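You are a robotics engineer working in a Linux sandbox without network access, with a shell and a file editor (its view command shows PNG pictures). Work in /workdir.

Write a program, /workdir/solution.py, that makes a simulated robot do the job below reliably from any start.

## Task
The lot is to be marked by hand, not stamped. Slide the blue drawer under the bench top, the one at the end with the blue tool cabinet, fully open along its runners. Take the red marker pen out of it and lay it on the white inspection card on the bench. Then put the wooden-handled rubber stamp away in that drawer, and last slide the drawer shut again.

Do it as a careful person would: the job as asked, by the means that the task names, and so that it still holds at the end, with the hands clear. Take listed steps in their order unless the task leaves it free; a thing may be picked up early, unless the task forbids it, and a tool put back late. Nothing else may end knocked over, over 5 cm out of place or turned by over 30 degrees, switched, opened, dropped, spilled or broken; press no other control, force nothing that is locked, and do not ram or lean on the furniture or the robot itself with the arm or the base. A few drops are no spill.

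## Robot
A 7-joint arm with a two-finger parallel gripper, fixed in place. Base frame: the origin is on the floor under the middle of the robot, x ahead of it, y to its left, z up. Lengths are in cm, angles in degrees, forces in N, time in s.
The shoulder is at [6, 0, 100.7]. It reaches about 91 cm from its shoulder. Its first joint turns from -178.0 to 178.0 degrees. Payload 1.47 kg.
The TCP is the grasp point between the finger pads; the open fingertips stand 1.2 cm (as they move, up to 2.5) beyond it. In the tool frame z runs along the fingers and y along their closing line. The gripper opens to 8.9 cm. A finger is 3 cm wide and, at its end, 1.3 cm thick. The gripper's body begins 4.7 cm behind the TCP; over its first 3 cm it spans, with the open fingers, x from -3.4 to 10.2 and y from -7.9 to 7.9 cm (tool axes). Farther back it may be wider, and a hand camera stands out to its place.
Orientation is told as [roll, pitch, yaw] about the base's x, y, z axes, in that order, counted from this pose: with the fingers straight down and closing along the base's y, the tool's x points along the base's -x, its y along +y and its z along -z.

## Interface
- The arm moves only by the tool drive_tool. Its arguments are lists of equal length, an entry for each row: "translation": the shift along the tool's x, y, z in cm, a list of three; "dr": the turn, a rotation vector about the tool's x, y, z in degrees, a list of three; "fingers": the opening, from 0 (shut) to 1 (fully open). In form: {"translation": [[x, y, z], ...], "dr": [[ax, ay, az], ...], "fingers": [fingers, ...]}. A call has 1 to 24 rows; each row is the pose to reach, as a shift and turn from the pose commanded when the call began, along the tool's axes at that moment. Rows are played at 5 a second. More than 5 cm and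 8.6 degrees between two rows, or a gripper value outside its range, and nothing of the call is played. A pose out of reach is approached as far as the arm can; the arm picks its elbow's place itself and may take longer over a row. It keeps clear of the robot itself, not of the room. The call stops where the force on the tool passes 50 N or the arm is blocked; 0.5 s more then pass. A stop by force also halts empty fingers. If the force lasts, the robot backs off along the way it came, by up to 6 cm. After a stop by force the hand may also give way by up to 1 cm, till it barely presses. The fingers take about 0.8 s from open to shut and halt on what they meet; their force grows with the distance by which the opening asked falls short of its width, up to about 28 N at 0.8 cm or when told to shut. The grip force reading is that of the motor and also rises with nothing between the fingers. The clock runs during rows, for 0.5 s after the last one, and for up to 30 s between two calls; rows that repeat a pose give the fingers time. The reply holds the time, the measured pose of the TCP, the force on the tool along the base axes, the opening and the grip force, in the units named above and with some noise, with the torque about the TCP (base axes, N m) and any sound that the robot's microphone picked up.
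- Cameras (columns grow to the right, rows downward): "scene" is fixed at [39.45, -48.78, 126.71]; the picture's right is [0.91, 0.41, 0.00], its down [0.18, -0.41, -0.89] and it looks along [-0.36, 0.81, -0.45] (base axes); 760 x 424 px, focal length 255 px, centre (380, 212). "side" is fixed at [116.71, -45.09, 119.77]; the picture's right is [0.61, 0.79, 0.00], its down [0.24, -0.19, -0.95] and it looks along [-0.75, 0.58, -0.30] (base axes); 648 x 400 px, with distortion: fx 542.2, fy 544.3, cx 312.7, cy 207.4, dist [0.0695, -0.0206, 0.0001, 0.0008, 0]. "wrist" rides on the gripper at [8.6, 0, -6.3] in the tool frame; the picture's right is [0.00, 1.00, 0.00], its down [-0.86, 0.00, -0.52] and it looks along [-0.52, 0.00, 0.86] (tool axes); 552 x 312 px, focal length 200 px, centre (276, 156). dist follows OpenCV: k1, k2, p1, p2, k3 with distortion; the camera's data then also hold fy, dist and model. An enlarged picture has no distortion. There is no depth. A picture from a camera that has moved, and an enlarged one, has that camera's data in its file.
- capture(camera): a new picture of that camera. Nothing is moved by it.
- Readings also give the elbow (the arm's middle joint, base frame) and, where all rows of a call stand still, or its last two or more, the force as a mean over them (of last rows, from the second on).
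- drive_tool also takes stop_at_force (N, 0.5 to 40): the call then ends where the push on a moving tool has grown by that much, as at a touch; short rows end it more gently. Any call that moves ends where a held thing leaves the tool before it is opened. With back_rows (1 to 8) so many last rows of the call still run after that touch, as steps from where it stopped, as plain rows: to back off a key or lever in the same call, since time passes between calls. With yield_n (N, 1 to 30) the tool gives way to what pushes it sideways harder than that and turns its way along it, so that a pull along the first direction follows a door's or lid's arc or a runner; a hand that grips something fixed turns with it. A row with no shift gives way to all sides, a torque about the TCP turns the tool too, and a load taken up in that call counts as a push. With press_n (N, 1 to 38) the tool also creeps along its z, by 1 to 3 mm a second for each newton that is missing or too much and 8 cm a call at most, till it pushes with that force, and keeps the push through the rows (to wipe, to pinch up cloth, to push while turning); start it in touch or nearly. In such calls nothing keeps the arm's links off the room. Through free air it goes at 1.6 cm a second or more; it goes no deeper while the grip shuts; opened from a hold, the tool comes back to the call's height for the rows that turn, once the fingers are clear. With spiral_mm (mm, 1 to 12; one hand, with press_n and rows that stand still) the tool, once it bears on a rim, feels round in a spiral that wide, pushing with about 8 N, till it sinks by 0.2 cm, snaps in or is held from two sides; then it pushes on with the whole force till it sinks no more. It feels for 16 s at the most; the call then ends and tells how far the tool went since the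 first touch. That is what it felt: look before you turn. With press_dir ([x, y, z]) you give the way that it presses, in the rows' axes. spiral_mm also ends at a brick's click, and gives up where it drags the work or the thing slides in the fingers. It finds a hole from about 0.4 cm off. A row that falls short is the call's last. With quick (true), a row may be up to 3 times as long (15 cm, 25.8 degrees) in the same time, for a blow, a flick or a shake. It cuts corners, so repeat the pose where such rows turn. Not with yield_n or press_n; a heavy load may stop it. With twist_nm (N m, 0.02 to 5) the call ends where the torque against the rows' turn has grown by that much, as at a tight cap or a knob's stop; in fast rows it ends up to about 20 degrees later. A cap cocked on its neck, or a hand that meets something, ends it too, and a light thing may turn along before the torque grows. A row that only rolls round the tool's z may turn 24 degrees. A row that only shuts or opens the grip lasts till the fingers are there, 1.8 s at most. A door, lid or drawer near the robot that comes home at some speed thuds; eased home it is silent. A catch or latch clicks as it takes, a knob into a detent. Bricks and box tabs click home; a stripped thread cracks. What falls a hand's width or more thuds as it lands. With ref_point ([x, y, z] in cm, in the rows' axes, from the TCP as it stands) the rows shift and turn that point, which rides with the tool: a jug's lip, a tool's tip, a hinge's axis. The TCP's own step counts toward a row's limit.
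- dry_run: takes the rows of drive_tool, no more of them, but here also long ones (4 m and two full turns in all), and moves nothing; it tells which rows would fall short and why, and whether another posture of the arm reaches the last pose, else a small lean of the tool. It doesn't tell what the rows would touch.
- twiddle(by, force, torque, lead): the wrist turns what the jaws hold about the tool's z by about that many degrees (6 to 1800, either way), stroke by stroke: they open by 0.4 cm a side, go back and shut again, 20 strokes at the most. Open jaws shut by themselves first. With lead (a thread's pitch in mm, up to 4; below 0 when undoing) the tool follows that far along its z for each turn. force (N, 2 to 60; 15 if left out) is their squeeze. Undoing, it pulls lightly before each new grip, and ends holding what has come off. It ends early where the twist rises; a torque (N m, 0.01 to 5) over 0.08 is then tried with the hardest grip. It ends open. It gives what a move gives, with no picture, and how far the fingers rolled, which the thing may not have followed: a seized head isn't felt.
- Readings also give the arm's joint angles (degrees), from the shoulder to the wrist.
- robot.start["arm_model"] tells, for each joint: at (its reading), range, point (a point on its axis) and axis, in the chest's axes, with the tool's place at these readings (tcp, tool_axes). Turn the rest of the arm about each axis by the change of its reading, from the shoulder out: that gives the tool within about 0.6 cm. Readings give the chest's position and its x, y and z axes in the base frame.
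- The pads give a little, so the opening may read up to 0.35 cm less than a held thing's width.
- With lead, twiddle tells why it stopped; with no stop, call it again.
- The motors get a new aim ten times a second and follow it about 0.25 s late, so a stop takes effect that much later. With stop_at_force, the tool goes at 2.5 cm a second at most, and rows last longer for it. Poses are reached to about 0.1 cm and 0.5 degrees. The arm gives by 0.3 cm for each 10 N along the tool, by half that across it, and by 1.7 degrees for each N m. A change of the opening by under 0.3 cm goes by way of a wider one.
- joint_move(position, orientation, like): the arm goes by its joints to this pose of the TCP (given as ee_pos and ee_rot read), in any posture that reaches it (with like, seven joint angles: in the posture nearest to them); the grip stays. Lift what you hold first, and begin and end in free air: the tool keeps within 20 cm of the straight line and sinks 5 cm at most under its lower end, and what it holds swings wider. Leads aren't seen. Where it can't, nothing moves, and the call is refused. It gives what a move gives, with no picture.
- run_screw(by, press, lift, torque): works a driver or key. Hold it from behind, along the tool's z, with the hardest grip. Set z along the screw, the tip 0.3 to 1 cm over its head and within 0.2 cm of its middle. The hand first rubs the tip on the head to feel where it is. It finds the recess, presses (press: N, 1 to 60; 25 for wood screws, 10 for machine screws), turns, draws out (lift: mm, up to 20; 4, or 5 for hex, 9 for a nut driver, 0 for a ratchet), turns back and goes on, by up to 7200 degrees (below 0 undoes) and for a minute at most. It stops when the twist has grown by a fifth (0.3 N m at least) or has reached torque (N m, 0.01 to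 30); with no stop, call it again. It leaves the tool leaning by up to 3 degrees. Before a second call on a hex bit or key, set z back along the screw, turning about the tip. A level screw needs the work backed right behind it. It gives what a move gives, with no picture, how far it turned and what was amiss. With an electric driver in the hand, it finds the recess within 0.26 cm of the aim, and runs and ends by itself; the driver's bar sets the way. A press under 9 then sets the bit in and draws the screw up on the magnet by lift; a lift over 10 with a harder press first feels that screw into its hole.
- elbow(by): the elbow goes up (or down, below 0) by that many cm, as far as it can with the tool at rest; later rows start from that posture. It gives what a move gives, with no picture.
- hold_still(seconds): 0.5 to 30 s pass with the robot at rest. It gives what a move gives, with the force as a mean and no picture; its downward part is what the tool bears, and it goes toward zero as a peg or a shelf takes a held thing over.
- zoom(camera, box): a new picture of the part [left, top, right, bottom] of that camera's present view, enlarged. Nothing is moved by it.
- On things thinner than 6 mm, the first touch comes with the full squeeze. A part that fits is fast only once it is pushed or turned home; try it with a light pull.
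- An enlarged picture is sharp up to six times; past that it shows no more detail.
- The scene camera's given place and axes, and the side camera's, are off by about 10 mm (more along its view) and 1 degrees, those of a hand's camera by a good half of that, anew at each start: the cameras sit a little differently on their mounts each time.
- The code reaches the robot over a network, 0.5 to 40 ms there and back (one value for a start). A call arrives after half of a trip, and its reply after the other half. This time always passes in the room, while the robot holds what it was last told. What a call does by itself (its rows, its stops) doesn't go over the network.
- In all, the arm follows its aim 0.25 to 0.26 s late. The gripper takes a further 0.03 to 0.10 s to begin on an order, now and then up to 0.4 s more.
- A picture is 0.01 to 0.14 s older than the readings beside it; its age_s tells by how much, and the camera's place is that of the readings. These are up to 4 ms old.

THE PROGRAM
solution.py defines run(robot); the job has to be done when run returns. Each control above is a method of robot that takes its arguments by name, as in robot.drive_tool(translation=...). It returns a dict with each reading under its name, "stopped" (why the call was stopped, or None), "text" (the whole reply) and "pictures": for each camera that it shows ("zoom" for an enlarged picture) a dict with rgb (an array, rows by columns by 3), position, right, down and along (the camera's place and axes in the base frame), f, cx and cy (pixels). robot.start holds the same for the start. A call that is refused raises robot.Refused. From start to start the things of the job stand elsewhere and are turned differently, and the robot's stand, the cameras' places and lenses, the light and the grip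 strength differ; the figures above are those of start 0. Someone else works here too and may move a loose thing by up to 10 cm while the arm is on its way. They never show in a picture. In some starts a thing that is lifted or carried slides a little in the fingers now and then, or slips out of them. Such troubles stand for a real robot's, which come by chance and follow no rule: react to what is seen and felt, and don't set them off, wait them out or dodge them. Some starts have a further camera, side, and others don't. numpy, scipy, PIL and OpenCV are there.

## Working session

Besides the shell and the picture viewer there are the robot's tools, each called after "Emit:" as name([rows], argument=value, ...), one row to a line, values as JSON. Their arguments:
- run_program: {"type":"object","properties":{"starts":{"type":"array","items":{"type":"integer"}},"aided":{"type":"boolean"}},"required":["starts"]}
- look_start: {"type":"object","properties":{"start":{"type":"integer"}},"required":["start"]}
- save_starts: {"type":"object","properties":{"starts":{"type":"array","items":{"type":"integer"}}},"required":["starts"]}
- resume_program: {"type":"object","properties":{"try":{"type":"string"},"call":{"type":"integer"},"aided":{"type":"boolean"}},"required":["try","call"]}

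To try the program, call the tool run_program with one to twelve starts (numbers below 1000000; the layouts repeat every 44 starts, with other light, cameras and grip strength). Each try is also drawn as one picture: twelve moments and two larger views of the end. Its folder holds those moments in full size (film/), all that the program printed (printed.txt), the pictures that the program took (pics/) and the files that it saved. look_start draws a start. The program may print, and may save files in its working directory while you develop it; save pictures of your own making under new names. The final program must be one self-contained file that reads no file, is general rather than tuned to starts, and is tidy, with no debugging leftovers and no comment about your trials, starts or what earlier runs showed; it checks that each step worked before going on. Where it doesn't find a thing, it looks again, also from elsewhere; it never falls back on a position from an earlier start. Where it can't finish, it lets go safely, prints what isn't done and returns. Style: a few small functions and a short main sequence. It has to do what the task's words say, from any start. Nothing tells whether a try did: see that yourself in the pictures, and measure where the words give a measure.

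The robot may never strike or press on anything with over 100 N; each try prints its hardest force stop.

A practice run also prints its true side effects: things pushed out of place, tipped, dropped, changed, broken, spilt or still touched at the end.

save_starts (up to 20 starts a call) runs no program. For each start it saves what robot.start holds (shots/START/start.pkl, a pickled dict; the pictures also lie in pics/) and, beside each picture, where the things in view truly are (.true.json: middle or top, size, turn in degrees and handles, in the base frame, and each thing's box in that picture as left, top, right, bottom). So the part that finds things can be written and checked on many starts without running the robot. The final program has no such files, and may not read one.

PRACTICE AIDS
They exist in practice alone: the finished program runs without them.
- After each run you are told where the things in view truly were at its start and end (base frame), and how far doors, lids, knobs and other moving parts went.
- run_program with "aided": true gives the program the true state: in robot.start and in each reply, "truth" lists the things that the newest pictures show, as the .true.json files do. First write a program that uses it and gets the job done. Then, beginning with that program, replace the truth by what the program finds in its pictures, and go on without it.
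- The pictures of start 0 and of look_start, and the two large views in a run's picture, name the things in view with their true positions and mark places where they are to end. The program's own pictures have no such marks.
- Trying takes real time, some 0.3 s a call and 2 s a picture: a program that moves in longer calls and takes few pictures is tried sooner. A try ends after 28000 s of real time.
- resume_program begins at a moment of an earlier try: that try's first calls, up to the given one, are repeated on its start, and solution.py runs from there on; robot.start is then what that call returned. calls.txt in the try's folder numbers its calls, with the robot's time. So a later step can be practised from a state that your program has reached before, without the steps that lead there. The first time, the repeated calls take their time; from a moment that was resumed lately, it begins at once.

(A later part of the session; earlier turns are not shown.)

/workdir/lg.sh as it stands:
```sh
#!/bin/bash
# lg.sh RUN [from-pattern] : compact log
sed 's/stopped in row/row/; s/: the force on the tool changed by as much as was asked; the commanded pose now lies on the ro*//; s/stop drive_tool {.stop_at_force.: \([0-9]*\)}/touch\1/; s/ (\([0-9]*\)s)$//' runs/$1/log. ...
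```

```bash
cd /workdir && for s in 10 27 42 0; do echo == $s; ./lg.sh 016_start$s 'slide_drawer done' | grep -v "see.*\(card\|stamp\) f\|held grasp" | head -$((s==0?70:50)); done
```

```text
== 10
   43 slide_drawer done
   43   see#4 marker f200 0.00   
   48   see#5 marker f200 0.83  [ -7.3 -29.3  69.4] yaw 174 err [ 0.03 -0.07] -0 tilt 0
   48   see#6 marker f365 0.96  [ -7.3 -29.3  69.4] yaw 173 err [ 0.02 -0.05] -1 tilt 0
   48 roll_wanted -2.7
   48   shut gap 0.0 [0.1, -0.4, -0.2] z 99.41
   61   see#7 marker f200 1.01  [ -7.2 -29.3  69.4] yaw 174 err [ 0.09 -0.04] 0 tilt 0
   61   touch2 row 22 [-0.1, -0.3, 0.7] 0.0
   66   shut gap 0.0 [1.2, 1.1, 5.1] z 73.69
   67   MOVED marker pen [0.2 1.6 0. ] 106
   67   shut gap 0.0 [1.4, 1.7, 6.0] z 73.21
   71   MOVED marker pen [-0.3 -3.1  0.1] 91
   76 roll_aside True -2.7
   76   see#8 marker f200 0.96  [ -7.2 -30.6  69.4] yaw 178 err [0.03 0.13] 1 tilt 90
   76   see#9 marker f302 1.01  [ -7.2 -30.6  69.4] yaw 178 err [0.03 0.16] 1 tilt 90
   76 roll_wanted -3.9
   88   see#10 marker f200 1.02  [ -7.2 -30.8  69.4] yaw 179 err [-0.02 -0.  ] 3 tilt 90
   88   touch2 row 21 [0.4, 0.9, 0.6] 0.0
   93   shut gap 0.0 [0.3, -0.1, 4.3] z 73.36
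   94   MOVED marker pen [0.  0.8 0. ] 44
   94   shut gap 0.0 [1.6, 0.2, 3.4] z 73.22
  101 roll_aside True -3.9
  101   see#11 marker f200 0.98  [ -7.3 -30.2  69.4] yaw 178 err [0.04 0.01] 1 tilt 54
  101 roll_wanted -3.3
  114   see#12 marker f200 0.99  [ -7.3 -30.1  69.4] yaw 177 err [0.04 0.1 ] -0 tilt 54
  114   touch2 row 22 [-0.6, -0.2, 0.4] 0.0
  119   shut gap 0.0 [0.1, 1.8, 4.8] z 73.42
  120   MOVED marker pen [ 0.1  1.2 -0.2] 24
  120   shut gap 0.0 [0.3, -0.1, 3.5] z 73.20
  127 roll_aside True -3.3
  127   see#13 marker f200 0.97  [ -7.2 -29.   69.4] yaw 176 err [0.05 0.06] -1 tilt 18
  127 roll_wanted -2.1
  140   see#14 marker f200 1.02  [ -7.2 -29.1  69.4] yaw 177 err [-0.02 -0.07] -0 tilt 18
  140   touch2 row 21 [0.1, 1.2, 0.6] 0.0
  146   shut gap 0.0 [0.5, 2.2, 5.7] z 73.64
  146   MOVED marker pen [0.2 1.9 0. ] 151
  146   shut gap 0.0 [0.8, 1.1, 5.4] z 73.24
  155 roll_aside True -2.1
  155   see#15 marker f200 0.97  [ -7.  -27.1  69.4] yaw 174 err [0.06 0.21] -1 tilt 145
  155 roll_wanted 0.0
  155 plan_move marker  grasp [-3.4 -0.4  3.3] tilt 39 -> [-13.6  29.   85.1] carry z 90
  175   see#16 marker f200 0.76  [ -7.  -27.1  69.4] yaw 174 err [-0.01  0.13] -1 tilt 145
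  176   touch3 row 21 [0.7, 0.1, 0.5] 3.01
  181   shut gap 1.71 [-1.0, 0.2, -0.1] z 72.62
  183 pick_up True gap 1.71
  193 carry True gap 1.71 at [-13.1  32.4  92.7]
  196 carry True gap 1.71 at [-13.1  32.4  91. ]
  196   touch3 row 9 [-0.4, 0.7, 0.1] 1.71
  199   MOVED brass bush [-11.2   0.    0. ] 0
  199   MOVED brass bush [ 5.6 -1.2  0. ] 0
== 27
   44 slide_drawer done
   44   see#4 marker f200 0.00   
   48   see#5 marker f200 0.83  [ -4.8 -29.1  69.4] yaw 178 err [0.14 0.06] -0 tilt 0
   48   see#6 marker f349 0.93  [ -4.8 -29.3  69.4] yaw 179 err [ 0.1  -0.09] 1 tilt 0
   48 roll_wanted -3.9
   48   shut gap 0.0 [-0.6, 0.0, -0.7] z 99.44
   61   see#7 marker f200 1.04  [ -4.9 -29.3  69.4] yaw 180 err [ 0.06 -0.13] 1 tilt 0
   61   touch2 row 21 [-1.2, 1.3, 0.8] 0.0
   66   shut gap 0.0 [1.1, 0.5, 5.0] z 73.60
   67   MOVED marker pen [ 0.   2.1 -0.1] 143
   67   shut gap 0.0 [0.3, 0.4, 4.4] z 73.17
   77 roll_aside True -3.9
   77   see#8 marker f200 1.03  [ -4.9 -27.   69.4] yaw 178 err [0.17 0.03] 1 tilt 145
   77 roll_wanted -1.5
   89   see#9 marker f200 1.07  [ -4.9 -27.1  69.4] yaw 177 err [ 0.16 -0.06] 1 tilt 145
   89   touch2 row 22 [-0.3, 0.5, -0.1] 0.0
   94   shut gap 0.0 [0.0, 0.1, 2.8] z 73.55
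   96   MOVED marker pen [0.2 1.5 0.2] 113
   96   shut gap 0.0 [0.7, 0.5, 3.9] z 73.46
  104 roll_aside True -1.5
  104   see#10 marker f200 1.02  [ -4.9 -25.4  69.4] yaw 177 err [0.04 0.07] 1 tilt 108
  104 roll_wanted 0.0
  104 plan_move marker  grasp [ 2.4 -0.   2.9] tilt 25 -> [-2.4 18.9 85.1] carry z 90
  114   see#11 marker f200 0.99  [ -4.9 -25.3  69.4] yaw 176 err [0.05 0.17] 1 tilt 108
  115   touch3 row 21 [-0.6, 0.7, 1.3] 2.99
  120   shut gap 1.77 [-1.4, -0.4, 2.7] z 72.32
  122 pick_up True gap 1.77
  130 carry True gap 1.77 at [-3.9 16.8 92.5]
  134 carry True gap 1.77 at [-3.8 17.  90.5]
  134   touch3 row 8 [-0.4, 0.1, 0.2] 1.77
  137   MOVED brass bush [ 5.6 -1.2  0. ] 0
  137   MOVED brass bush [5.6 1.2 0. ] 0
  137   MOVED brass bush [-11.2   0.    0. ] 0
  138   MOVED brass bush [ 5.6 -1.2  0. ] 0
  138   MOVED brass bush [5.6 1.2 0. ] 0
  138   MOVED brass bush [-11.2   0.    0. ] 0
  139   MOVED brass bush [ 5.6 -1.2  0. ] 0
  139   MOVED brass bush [5.6 1.2 0. ] 0
  139   MOVED brass bush [-11.2   0.    0. ] 0
  139   see#14 marker f200 1.00  [-2.  18.6 85. ] yaw -132 err [-0.03 -0.11] -0 tilt 108
  139   MOVED brass bush [ 5.6 -1.2  0. ] 0
  139   MOVED brass bush [5.6 1.2 0. ] 0
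  139   MOVED brass bush [-11.2   0.    0. ] 0
  139   MOVED brass bush [ 5.6 -1.2  0. ] 0
  139   MOVED brass bush [5.6 1.2 0. ] 0
  139   MOVED brass bush [-11.2   0.    0. ] 0
  139   MOVED brass bush [ 5.6 -1.2  0. ] 0
  139   MOVED brass bush [5.6 1.2 0. ] 0
  142   MOVED brass bush [-11.2   0.    0. ] 0
  142   MOVED brass bush [ 5.6 -1.2  0. ] 0
== 42
   52 slide_drawer done
   52   see#4 marker f200 0.00   
   56   see#5 marker f200 0.78  [-12.1 -29.9  69.4] yaw 5 err [-0.14  0.19] -0 tilt 0
   56   see#6 marker f361 0.93  [-12.1 -29.9  69.4] yaw 5 err [-0.13  0.23] 0 tilt 0
   56 roll_wanted 0.0
   56 plan_move None
   56 give_up 
== 0
   43 slide_drawer done
   43   see#4 marker f200 0.00   
   47   see#5 marker f200 0.76  [-12.1 -29.3  69.4] yaw 5 err [-0.08  0.17] -0 tilt 0
   47   see#6 marker f369 0.92  [-12.1 -29.4  69.4] yaw 4 err [-0.07  0.1 ] -1 tilt 0
   47 roll_wanted 2.7
   47   shut gap 0.0 [-0.3, 0.4, 0.0] z 99.45
   60   see#7 marker f200 0.98  [-12.1 -29.4  69.4] yaw 4 err [-0.11  0.17] -1 tilt 0
   60   touch2 row 22 [0.8, 0.2, -0.2] 0.0
   65   shut gap 0.0 [-1.0, 0.2, 5.8] z 73.68
   66   MOVED marker pen [-0.1  1.8  0.1] 102
   66   shut gap 0.0 [-1.3, 1.0, 6.4] z 73.43
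   75 roll_aside True 2.7
   75   see#8 marker f200 1.01  [-12.2 -27.8  69.4] yaw 5 err [0.02 0.04] 1 tilt 108
   75 roll_wanted 3.9
   87   see#9 marker f200 0.93  [-12.1 -27.8  69.4] yaw 4 err [0.1  0.03] 0 tilt 108
   87   touch2 row 21 [0.1, 0.2, -0.4] 0.0
   92   shut gap 0.0 [-2.4, -0.9, 4.7] z 73.66
   93   MOVED marker pen [-0.1  2.9 -0.2] 131
   93   MOVED pen [-0.  1.  0.] 0
   93   MOVED masking tape [-0.  1.  0.] 0
   93   shut gap 0.0 [-0.6, -4.8, 6.6] z 73.45
   98   MOVED marker pen [ 0.3 -3.1  0.2] 39
   99   stop drive_tool {} row 2: the force on the tool passed its limit at 50 N (the readings are from after the stop); the c [1.5, 1.3, -0.8] 0.0
  102 roll_aside True 3.9
  102   see#10 marker f200 0.95  [-11.9 -27.9  69.4] yaw 4 err [-0.    0.11] 0 tilt 36
  102 roll_wanted 1.5
  115   see#11 marker f200 0.95  [-11.8 -27.9  69.4] yaw 4 err [0.07 0.1 ] -0 tilt 36
  115   touch2 row 21 [-0.8, 0.2, -0.1] 0.0
  121   shut gap 0.0 [-3.6, 0.6, 8.1] z 73.53
  122   MOVED marker pen [-0.1  1.9 -0.1] 144
  122   shut gap 0.0 [0.3, 1.0, 5.7] z 73.42
  129 roll_aside True 1.5
  129   see#12 marker f200 0.99  [-11.9 -26.3  69.4] yaw 5 err [ 0.07 -0.14] -0 tilt 144
  129 roll_wanted 0.0
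  129 plan_move marker  grasp [-2.   0.   2.5] tilt 0 -> [-20.6   8.   85.1] carry z 90
  147   MOVED ruler [-0.   1.1  0. ] 0
  147   see#13 marker f200 0.95  [-12.1 -26.4  69.4] yaw 6 err [-0.13 -0.32] 0 tilt 144
  148   touch3 row 8 [-0.6, 0.5, 1.5] 2.99
  153 pick_up False gap 2.99
  153   see#14 marker f200 0.96  [-12.  -26.4  69.4] yaw 5 err [-0.06 -0.27] -0 tilt 144
  153 roll_wanted 0.0
  153 plan_move marker  grasp [-1.6  0.   2.9] tilt 25 -> [-20.6   8.   85.1] carry z 90
  168   see#15 marker f200 0.79  [-12.2 -26.5  69.4] yaw 4 err [-0.17 -0.34] -1 tilt 144
  169   touch3 row 9 [0.1, 0.4, -0.6] 2.99
  174 pick_up False gap 2.99
  174   see#16 marker f200 0.00   
  178   see#17 marker f200 0.79  [-12.  -26.4  69.4] yaw 5 err [-0.02 -0.27] 0 tilt 144
  178   see#18 marker f419 1.00  [-12.  -26.4  69.4] yaw 5 err [ 0.02 -0.28] 0 tilt 144
  178 roll_wanted 0.0
  178 plan_move marker  grasp [-1.6 -0.   2.9] tilt 25 -> [-20.6   8.   85.1] carry z 90
  199   see#19 marker f200 1.02  [-12.  -26.3  69.4] yaw 5 err [ 0.01 -0.15] 0 tilt 144
  200   touch3 row 9 [-0.3, 0.4, 1.8] 2.99
  205 pick_up False gap 2.99
  205   see#20 marker f200 1.01  [-12.  -26.3  69.4] yaw 5 err [-0.03 -0.19] 0 tilt 144
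  205 plan_move marker  grasp [-3.8  0.2  2.9] tilt 13 -> [-20.6   8.   85.1] carry z 90
  214   see#21 marker f200 0.00   
  216 pick_up False gap 2.99
  216   see#22 marker f200 0.00   
  219   see#23 marker f200 0.82  [-12.  -26.4  69.4] yaw 5 err [-0.03 -0.25] 0 tilt 144
  219   see#24 marker f419 0.99  [-12.  -26.4  69.4] yaw 5 err [ 0.02 -0.26] 0 tilt 144
  219 roll_wanted 0.0
  219 plan_move marker  grasp [-4.   0.2  2.7] tilt 5 -> [-20.6   8.   85.1] carry z 90
  236   see#25 marker f200 0.92  [-12.1 -26.4  69.4] yaw 5 err [-0.16 -0.26] 0 tilt 144
  237   touch3 row 12 [0.0, 0.8, -0.6] 2.99
  242 pick_up False gap 2.99
  242   see#26 marker f200 0.94  [-12.1 -26.4  69.4] yaw 5 err [-0.06 -0.19] 0 tilt 144
  242 roll_wanted 0.0
  242 plan_move marker  grasp [-1.3 -0.   2.8] tilt 48 -> [-20.6   8.   85.1] carry z 90
  259   see#27 marker f200 0.97  [-12.  -26.3  69.4] yaw 5 err [-0.02 -0.11] 0 tilt 144
  260   touch3 row 10 [-0.4, 1.1, 1.5] 2.99
```

```bash
cd /workdir && wc -l main.py harness.py && sed -n 1,420p main.py
```

```text
 1166 main.py
   71 harness.py
 1237 total
"""Opens the bench drawer, lays the marker on the card, puts the stamp away and shuts the drawer.

Lengths are in cm and angles in degrees. A pose or frame is a 4x4 matrix in the base frame.
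"""
import itertools
from dataclasses import dataclass

import cv2
import numpy as np
from scipy import ndimage, optimize, spatial
from scipy.spatial.transform import Rotation

X, Y, UP = np.eye(3)

# The robot.
FINGERS_DOWN = np.diag([-1.0, 1.0, -1.0])
FULL_GAP = 8.85
SHOULDER = np.array([6.0, 0.0, 100.7])
OWN_STAND = [((-14, -11, 0), (17, 20, 74)), ((0, -6, 0), (12, 6, 108)), ((-12, 11, 0), (-5, 19, 160))]

# The bench's build: heights, and distances from the middle of the drawer's handle.
BENCH_Z, HANDLE_Z, FLOOR_Z = 85.0, 74.5, 69.4
EDGE_Y, WALL_Y, WALL_X = 1.4, 5.75, 22.4
RUNNER_LENGTH, BAR_WIDTH, BAR_OPENING = 38.0, 1.2, 3.6


class Trouble(Exception):
    """A step cannot be finished."""


# ---------------------------------------------------------------- geometry

def unit(v):
    return np.asarray(v, float) / np.linalg.norm(v, axis=-1, keepdims=True)


def heading(degrees):
    return np.array([np.cos(np.radians(degrees)), np.sin(np.radians(degrees)), 0.0])


def bearing(v):
    return np.degrees(np.arctan2(v[..., 1], v[..., 0]))


def ramp(values, zero, one):
    return np.clip((values - zero) / (one - zero), 0, 1)


def turn(axis, degrees):
    return Rotation.from_rotvec(unit(axis) * degrees, degrees=True).as_matrix()


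def pose(place, axes=np.eye(3)):
    result = np.eye(4)
    result[:3, :3], result[:3, 3] = axes, place
    return result


def shifted(poses, by):
    result = np.array(poses)
    result[..., :3, 3] += by
    return result


def backed(tools, distance):
    """The tool poses drawn back along the fingers."""
    return shifted(tools, -distance * tools[..., :3, 2])


def pad_upward(tools):
    """The steepest way up in the plane of the finger pads."""
    return unit(UP - tools[..., 2, 1:2] * tools[..., :3, 1])


def withdrawn(tools, distance):
    """The tool poses drawn up and back, so that the fingers slide off what lies between them."""
    return shifted(tools, distance * unit(pad_upward(tools) - 0.55 * tools[..., :3, 2]))


def at_least(poses, height):
    return shifted(poses, np.maximum(0, height - poses[..., 2, 3:]) * UP)


def apply(poses, points):
    return points @ np.swapaxes(poses[..., :3, :3], -1, -2) + poses[..., None, :3, 3]


def spin_between(start, end):
    return Rotation.from_matrix(np.swapaxes(start[..., :3, :3], -1, -2) @ end[..., :3, :3]).as_rotvec(degrees=True)


def apart(start, end):
    """How far two poses differ, with six degrees counting as a centimetre."""
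    return np.linalg.norm((end - start)[..., :3, 3], axis=-1) + np.linalg.norm(spin_between(start, end), axis=-1) / 6


def between(start, end, share):
    """The poses that share of the way along straight moves from start to end."""
    result = start + share * (end - start)
    result[..., :3, :3] = start[..., :3, :3] @ Rotation.from_rotvec(share * spin_between(start, end), degrees=True).as_matrix()
    return result


def dots(xs, ys, zs):
    return np.array(list(itertools.product(xs, ys, zs)), float)


def box_edges(low, high, steps):
    """Points along the edges of a box."""
    counts = np.ceil(np.subtract(high, low) / steps).astype(int) + 1
    points = dots(*map(np.linspace, low, high, counts))
    return points[((points == low) | (points == high)).sum(1) >= 2]


def box_distance(points, boxes):
    """Distance of each point from the nearest box (low corner, high corner); negative inside."""
    nearest, columns = np.inf, np.moveaxis(points, -1, 0).astype(np.float32)
    for box in boxes:
        x, y, z = (np.maximum(low - column, column - high) for column, low, high in zip(columns, *box))
        outside = np.sqrt(np.maximum(x, 0) ** 2 + np.maximum(y, 0) ** 2 + np.maximum(z, 0) ** 2)
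        nearest = np.minimum(nearest, outside + np.minimum(np.maximum(np.maximum(x, y), z), 0))
    return nearest


# ---------------------------------------------------------------- the hand and the arm

CAMERA = pose((8.6, 0, -6.3), turn(Y, -31.2) @ turn(UP, 90))


def hand_axes(yaw, pitch=0, roll=0):
    """Fingers down with the camera's side toward yaw; pitch swings the fingers that way, roll sideways."""
    return turn(UP, yaw) @ turn(X, roll) @ turn(Y, -pitch) @ np.diag([1.0, -1.0, -1.0])


def finger_reach(gap):
    """How far the fingertips stand beyond the TCP at this opening."""
    return np.sqrt(5.47 ** 2 - (gap / 2 - 0.95) ** 2) - 3.0


def fingertips(gap):
    across = gap / 2 + np.array([0, 0.7, 1.35])
    return dots((-1.5, -0.5, 0.5, 1.5), np.r_[-across, across], [finger_reach(gap)])


def hand_outline(gap):
    """Points on the hand behind its fingertips: fingers, links, body, camera, rear block and wrist."""
    tip, link = finger_reach(gap), min(7.9, gap / 2 + 4.0)
    parts = [((-1.5, gap / 2, tip - 4), (1.5, gap / 2 + 1.35, tip - 2.2)), ((-1.2, 0, -8), (1.2, link, tip - 4.2)),
             ((-3.4, 0, -9), (3.4, 4.0, -4.7)), ((-3.4, 0, -17), (3.4, 5.6, -9)),
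             ((7, 0, -8), (10.2, 1.6, -4.7)), ((-6.3, 0, -12.5), (-5, 2.2, -8)), ((-4, 0, -27), (4, 4, -17))]
    half = np.concatenate([box_edges(low, high, (2, 2, 1 if low[2] > -20 else 3)) for low, high in parts])
    return np.concatenate([half, half[half[:, 1] > 0] * [1, -1, 1]])


class Kinematics:
    """Predicts the arm's postures for many candidate paths at once."""

    def __init__(self, start, distance):
        self.distance = distance
        model, chest = start["arm_model"], np.array(start["chest position"])
        self.zero, (self.low, self.high) = np.array(model["at"]), np.transpose(model["range"])
        self.points, self.axes = model["point"] + chest, unit(model["axis"])
        self.tool = pose(model["tcp"] + chest, np.transpose(model["tool_axes"]))

    def forward(self, joints):
        """The tool's poses, and the places and axes of the joints."""
        link, places, axes = np.tile(np.eye(4), (len(joints), 1, 1)), [], []
        for point, axis, angles in zip(self.points, self.axes, np.radians(joints - self.zero).T):
            places.append(link[:, :3, :3] @ point + link[:, :3, 3])
            axes.append(link[:, :3, :3] @ axis)
            link[:, :3, :3] = link[:, :3, :3] @ Rotation.from_rotvec(angles[:, None] * axis).as_matrix()
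            link[:, :3, 3] = places[-1] - link[:, :3, :3] @ point
        return link @ self.tool, np.stack(places, 1), np.stack(axes, 1)

    def inverse(self, joints, goals, rounds, freedom=np.ones(7)):
        """The nearest postures that reach the goals, and by how much they miss."""
        for _ in range(rounds):
            tools, places, axes = self.forward(joints)
            spin = Rotation.from_matrix(goals[:, :3, :3] @ np.swapaxes(tools[:, :3, :3], 1, 2)).as_rotvec()
            error = np.c_[(goals - tools)[:, :3, 3] / 30, spin]
            effect = np.concatenate([np.cross(axes, tools[:, None, :3, 3] - places) / 30, axes], 2) * freedom[:, None]
            gain = np.linalg.solve(np.swapaxes(effect, 1, 2) @ effect + 1e-4 * np.eye(6), error[..., None])
            step = np.degrees(effect @ gain)[..., 0] * freedom
            joints = np.clip(joints + step / np.maximum(1, np.abs(step).max(1, keepdims=True) / 20), self.low, self.high)
        return joints, 30 * np.linalg.norm(error, axis=1)

    def elbow_up(self, goals, swivel):
        """Postures with the elbow high that reach the goals."""
        joints = np.tile([0.0, 15, swivel, 95, 0, 60, 0], (len(goals), 1))
        joints[:, 0] = bearing(backed(goals, 20)[:, :3, 3] - SHOULDER) - swivel / 2
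        twist = np.swapaxes(self.forward(joints)[0], 1, 2)[:, :3, :3] @ goals[:, :3, :3]
        joints[:, 6] = np.degrees(np.arctan2(twist[:, 1, 0] - twist[:, 0, 1], twist[:, 0, 0] + twist[:, 1, 1]))
        return self.inverse(joints, goals, 25, np.array([1, 1, 0.15, 1, 1, 1, 1]))[0]

    def strain(self, joints):
        """Grows near joint limits, full stretch, a low elbow, the robot's stand and the bench; infinite beyond them."""
        tools, places, axes = self.forward(joints)
        elbow, wrist, flange = places[:, 3], places[:, 5], places[:, 6]
        hand = apply(tools, np.array([[0, 0, 0], [6, 0, -6], [0, 0, -12], [0, 0, -25]]))
        spine = np.concatenate([hand, np.stack([elbow, (elbow + wrist) / 2, wrist], 1)], 1)
        housings = np.stack([wrist - 6 * axes[:, 5], wrist, wrist + 6 * axes[:, 5], (wrist + flange) / 2,
                             (elbow + 2 * wrist) / 3], 1)
        slack = np.c_[(np.minimum(joints - self.low, self.high - joints) - 3) / 25, (joints[:, 3] - 27) / 25,
                      (box_distance(spine, OWN_STAND) - 7) / 8, (elbow[:, 2] - 97) / 15,
                      (self.distance(housings).min(1) - 6.8) / 4]
        return np.where(slack.min(1) > 0, (np.clip(1 - slack, 0, 1) ** 2).sum(1), np.inf)

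    def follow(self, joints, paths):
        """The worst strain along each path of straight moves, begun in these postures."""
        joints, miss = self.inverse(joints, paths[:, 0], 3)
        worst = np.where(miss < 0.2, self.strain(joints), np.inf)
        for leg in range(paths.shape[1] - 1):
            start, end = paths[:, leg], paths[:, leg + 1]
            steps = int(apart(start, end).max() / 6) + 1
            for share in np.arange(1, steps + 1) / steps:
                alive = np.isfinite(worst)
                if not alive.any():
                    return worst
                moved, miss = self.inverse(joints[alive], between(start[alive], end[alive], share), 4)
                smooth = (miss < 0.2) & (np.abs(moved - joints[alive]).max(1) < 50)
                worst[alive] = np.maximum(worst[alive], np.where(smooth, self.strain(moved), np.inf))
                joints[alive] = moved
        return worst

    def choose(self, paths, costs, joints=None):
        """The cost, index and first posture of the best path; with joints, every path begins in that posture."""
        usable, best = np.flatnonzero(np.isfinite(costs)), (np.inf, None, None)
        for swivel in () if not len(usable) else (0, -45, 45) if joints is None else (0,):
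            begin = self.elbow_up(paths[usable, 0], swivel) if joints is None else np.tile(joints, (len(usable), 1))
            totals = self.follow(begin, paths[usable]) + costs[usable] + abs(swivel) / 150
            if totals.min() < best[0]:
                best = (totals.min(), usable[totals.argmin()], begin[totals.argmin()])
        return best


class Arm:
    """The robot with its latest readings, what it holds and what is known of the bench."""

    def __init__(self, robot):
        self.robot, self.reading = robot, robot.start
        self.model = Kinematics(robot.start, self.distance)
        self.opening = FULL_GAP
        self.mount_error = np.zeros(6)
        self.load = np.zeros((0, 3))
        self.bench = None

    @property
    def tool(self):
        spin = Rotation.from_euler("xyz", self.reading["ee_rot"], degrees=True).as_matrix()
        return pose(self.reading["ee_pos"], spin @ FINGERS_DOWN)

    @property
    def joints(self):
        return np.array(self.reading["joint angles"], float)

    @property
    def gap(self):
        return self.reading["finger_gap"]

    def photo(self):
        return corrected(self.robot.capture(camera="wrist")["pictures"]["wrist"], self.mount_error)

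    def close_up(self, picture, point, zoom):
        """An enlarged picture of the part of the present one that shows the point."""
        size = np.array(picture["rgb"].shape[1::-1])
        half = size / 2 / zoom
        middle = np.clip(project(picture, point), half, size - half)
        reply = self.robot.zoom(camera="wrist", box=np.r_[middle - half, middle + half].tolist())
        return corrected(reply["pictures"]["zoom"], self.mount_error, picture)

    def distance(self, points, besides=None):
        """Distance from the furniture and the things on it; till they are known, from a safe height."""
        return self.bench.distance(points, besides) if self.bench else points[..., 2] - 99

    def clearance(self, tools, gap, besides=None):
        """How far the hand stays from everything, in each pose."""
        return self.distance(apply(tools, hand_outline(gap)), besides).min(-1)

    def line(self, goal, step=3.0, **options):
        """Moves straight to the goal; tells whether it got there without a stop."""
        while True:
            rest, spin = (np.linalg.inv(self.tool) @ goal)[:3, 3], spin_between(self.tool, goal)
            rows = int(max(np.linalg.norm(rest) / step, np.linalg.norm(spin) / 6)) + 1
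            shares = np.arange(1, min(rows, 24) + 1)[:, None] / rows
            before = self.tool
            self.reading = self.robot.drive_tool(translation=(shares * rest).tolist(), dr=(shares * spin).tolist(),
                                                 fingers=[self.opening / FULL_GAP] * len(shares), **options)
            if self.reading["stopped"] or rows <= 24 or apart(before, self.tool) < 1:
                return rows <= 24 and not self.reading["stopped"]

    def fingers(self, opening, **options):
        self.opening = opening
        self.reading = self.robot.drive_tool(translation=[[0, 0, 0]] * 2, dr=[[0, 0, 0]] * 2,
                                             fingers=[opening / FULL_GAP] * 2, **options)

    def raised(self, joints, height):
        """A posture like this one with the hand higher and nearer to the shoulder."""
        tool = self.model.forward(joints[None])[0]
        offset = (tool[0, :3, 3] - SHOULDER) * [1, 1, 0]
        pull = max(0, np.linalg.norm(offset) - 55) * 0.6 * unit(offset)
        return self.model.inverse(joints[None], shifted(at_least(tool, height), -pull), 20)[0][0]

    def routes(self, joints):
        """Chains of postures that lead to this one, the clearest first."""
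        routes = [[self.joints, joints]]
        for height in (100, 110, 120):
            leave, arrive = self.raised(self.joints, height), self.raised(joints, height)
            routes += [[self.joints, *via, joints] for via in ([leave], [arrive], [leave, arrive])]

        def tightness(route):
            way = np.concatenate([np.linspace(a, b, 20) for a, b in zip(route, route[1:])])
            free = self.clearance(self.model.forward(way)[0], self.opening)
            return max(0, min(7, free[0] - 0.5, free[-1] - 0.5) - free.min()) + 3 * np.isinf(self.model.strain(way)).mean()

        return sorted(routes, key=tightness)

    def travel(self, joints):
        """Goes to a posture by the joints; tells whether it got there."""
        for attempt in range(3):
            route = self.routes(joints)[attempt]
            try:
                for start, end in zip(route, route[1:]):
                    for posture in np.linspace(start, end, int(np.abs((end - start)[:6]).max() / 45) + 2)[1:]:
                        tool = self.model.forward(posture[None])[0][0]
                        angles = Rotation.from_matrix(tool[:3, :3] @ FINGERS_DOWN).as_euler("xyz", degrees=True)
                        self.reading = self.robot.joint_move(position=tool[:3, 3].tolist(), orientation=angles.tolist(),
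                                                             like=posture.tolist())
                        if self.reading["stopped"]:
                            raise Trouble("the arm met something on its way")
                return True
            except self.robot.Refused:
                continue
        return False

    def view(self, eye, target, wide):
        """Brings the hand camera to the eye, or near it, with the target in its picture and wide running across it."""
        tools, costs = [], []
        for pull, spin in itertools.product((0, 0.1, 0.2, 0.35, 0.5), range(0, 360, 20)):
            place = eye + pull * (SHOULDER - eye) * [1, 1, 0]
            along = unit(target - place)
            right = turn(along, spin) @ unit(np.cross(along, UP + 1e-3 * X))
            tools.append(pose(place, np.c_[right, np.cross(along, right), along] @ turn(X, -8)) @ np.linalg.inv(CAMERA))
            costs.append(8 * pull + 1.5 - 1.5 * (right @ wide) ** 2 + apart(self.tool, tools[-1]) / 150)
        tools = np.array(tools)
        _, _, joints = self.model.choose(tools[:, None], np.where(self.clearance(tools, self.opening) > 4, costs, np.inf))
        return joints is not None and self.travel(joints)


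# ---------------------------------------------------------------- pictures

def corrected(picture, error, whole=None):
    """The picture with its camera shifted and turned by the error of its mount."""
    camera = pose(picture["position"], np.c_[picture["right"], picture["down"], picture["along"]])
    mount = camera if whole is None else whole["mount"]
    camera = mount @ pose(error[:3], Rotation.from_rotvec(error[3:], degrees=True).as_matrix()) @ np.linalg.inv(mount) @ camera
    return dict(picture, mount=mount, position=camera[:3, 3], right=camera[:3, 0], down=camera[:3, 1], along=camera[:3, 2])


def project(picture, points):
    offset = points - picture["position"]
    depth = np.maximum(offset @ picture["along"], 1e-3)[..., None]
    return offset @ np.c_[picture["right"], picture["down"]] / depth * picture["f"] + [picture["cx"] - 0.5, picture["cy"] - 0.5]


def ground(picture, pixels, height):
    """Where the pixels' rays meet the level plane at this height."""
    slopes = (np.asarray(pixels) + 0.5 - [picture["cx"], picture["cy"]]) / picture["f"]
    rays = picture["along"] + slopes @ np.array([picture["right"], picture["down"]])
    return picture["position"] + rays * (height - picture["position"][2]) / np.minimum(rays[..., 2:], -1e-3)


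def sample(picture, image, points):
    """The image's values where the points show; not a number outside the picture."""
    pixels = np.clip(project(picture, points), -9, 9999).astype(np.float32)
    return cv2.remap(np.float32(image), np.array(pixels, ndmin=3), None, cv2.INTER_LINEAR,
                     borderValue=np.nan).reshape(points.shape[:-1])


def blueness(picture):
    red, _, blue = np.float32(picture["rgb"]).transpose(2, 0, 1)
    return (blue - red) / (blue + red + 8)


# ---------------------------------------------------------------- the bench

class Bench:
    """The bench's frame (x to the right, y into it, from under the shut drawer's handle) and what is on it."""

    def __init__(self, handle, inward):
        self.set_frame(handle, inward)
        self.out = 0.0
        self.wood = None
        self.things = []
        self.clutter = {BENCH_Z: np.zeros((1, 3)), FLOOR_Z: np.zeros((1, 3))}

    def set_frame(self, handle, inward):
        self.right, self.inward = np.cross(inward, UP), inward
        self.frame = pose(handle * [1, 1, 0], np.c_[self.right, inward, UP])

    def point(self, x, y, z):
        return self.frame[:3] @ [x, y, z, 1]

    def local(self, points):
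        return (points - self.frame[:3, 3]) @ self.frame[:3, :3]

    def grid(self, low, high, height, step):
        """Points on a level rectangle; rows run along the bench."""
        xs, ys = np.meshgrid(np.arange(low[0], high[0], step), np.arange(low[1], high[1], step))
        return xs[..., None] * self.right + ys[..., None] * self.inward + self.point(0, 0, height)

    def extent(self, level):
        """The corners of the working part of the bench top, or of the open part of the drawer's floor."""
        return ((-56, EDGE_Y), (36.5, 55)) if level == BENCH_Z else ((-WALL_X, WALL_Y - self.out), (WALL_X, EDGE_Y))

    def over(self, level, points):
        (low, high), flat = self.extent(level), self.local(points)[..., :2]
        return ((flat > low) & (flat < high)).all(-1)

    def level_seen(self, picture):
        """For each pixel the level at which it looks: the bench top, the inside of the drawer, or 0."""
```

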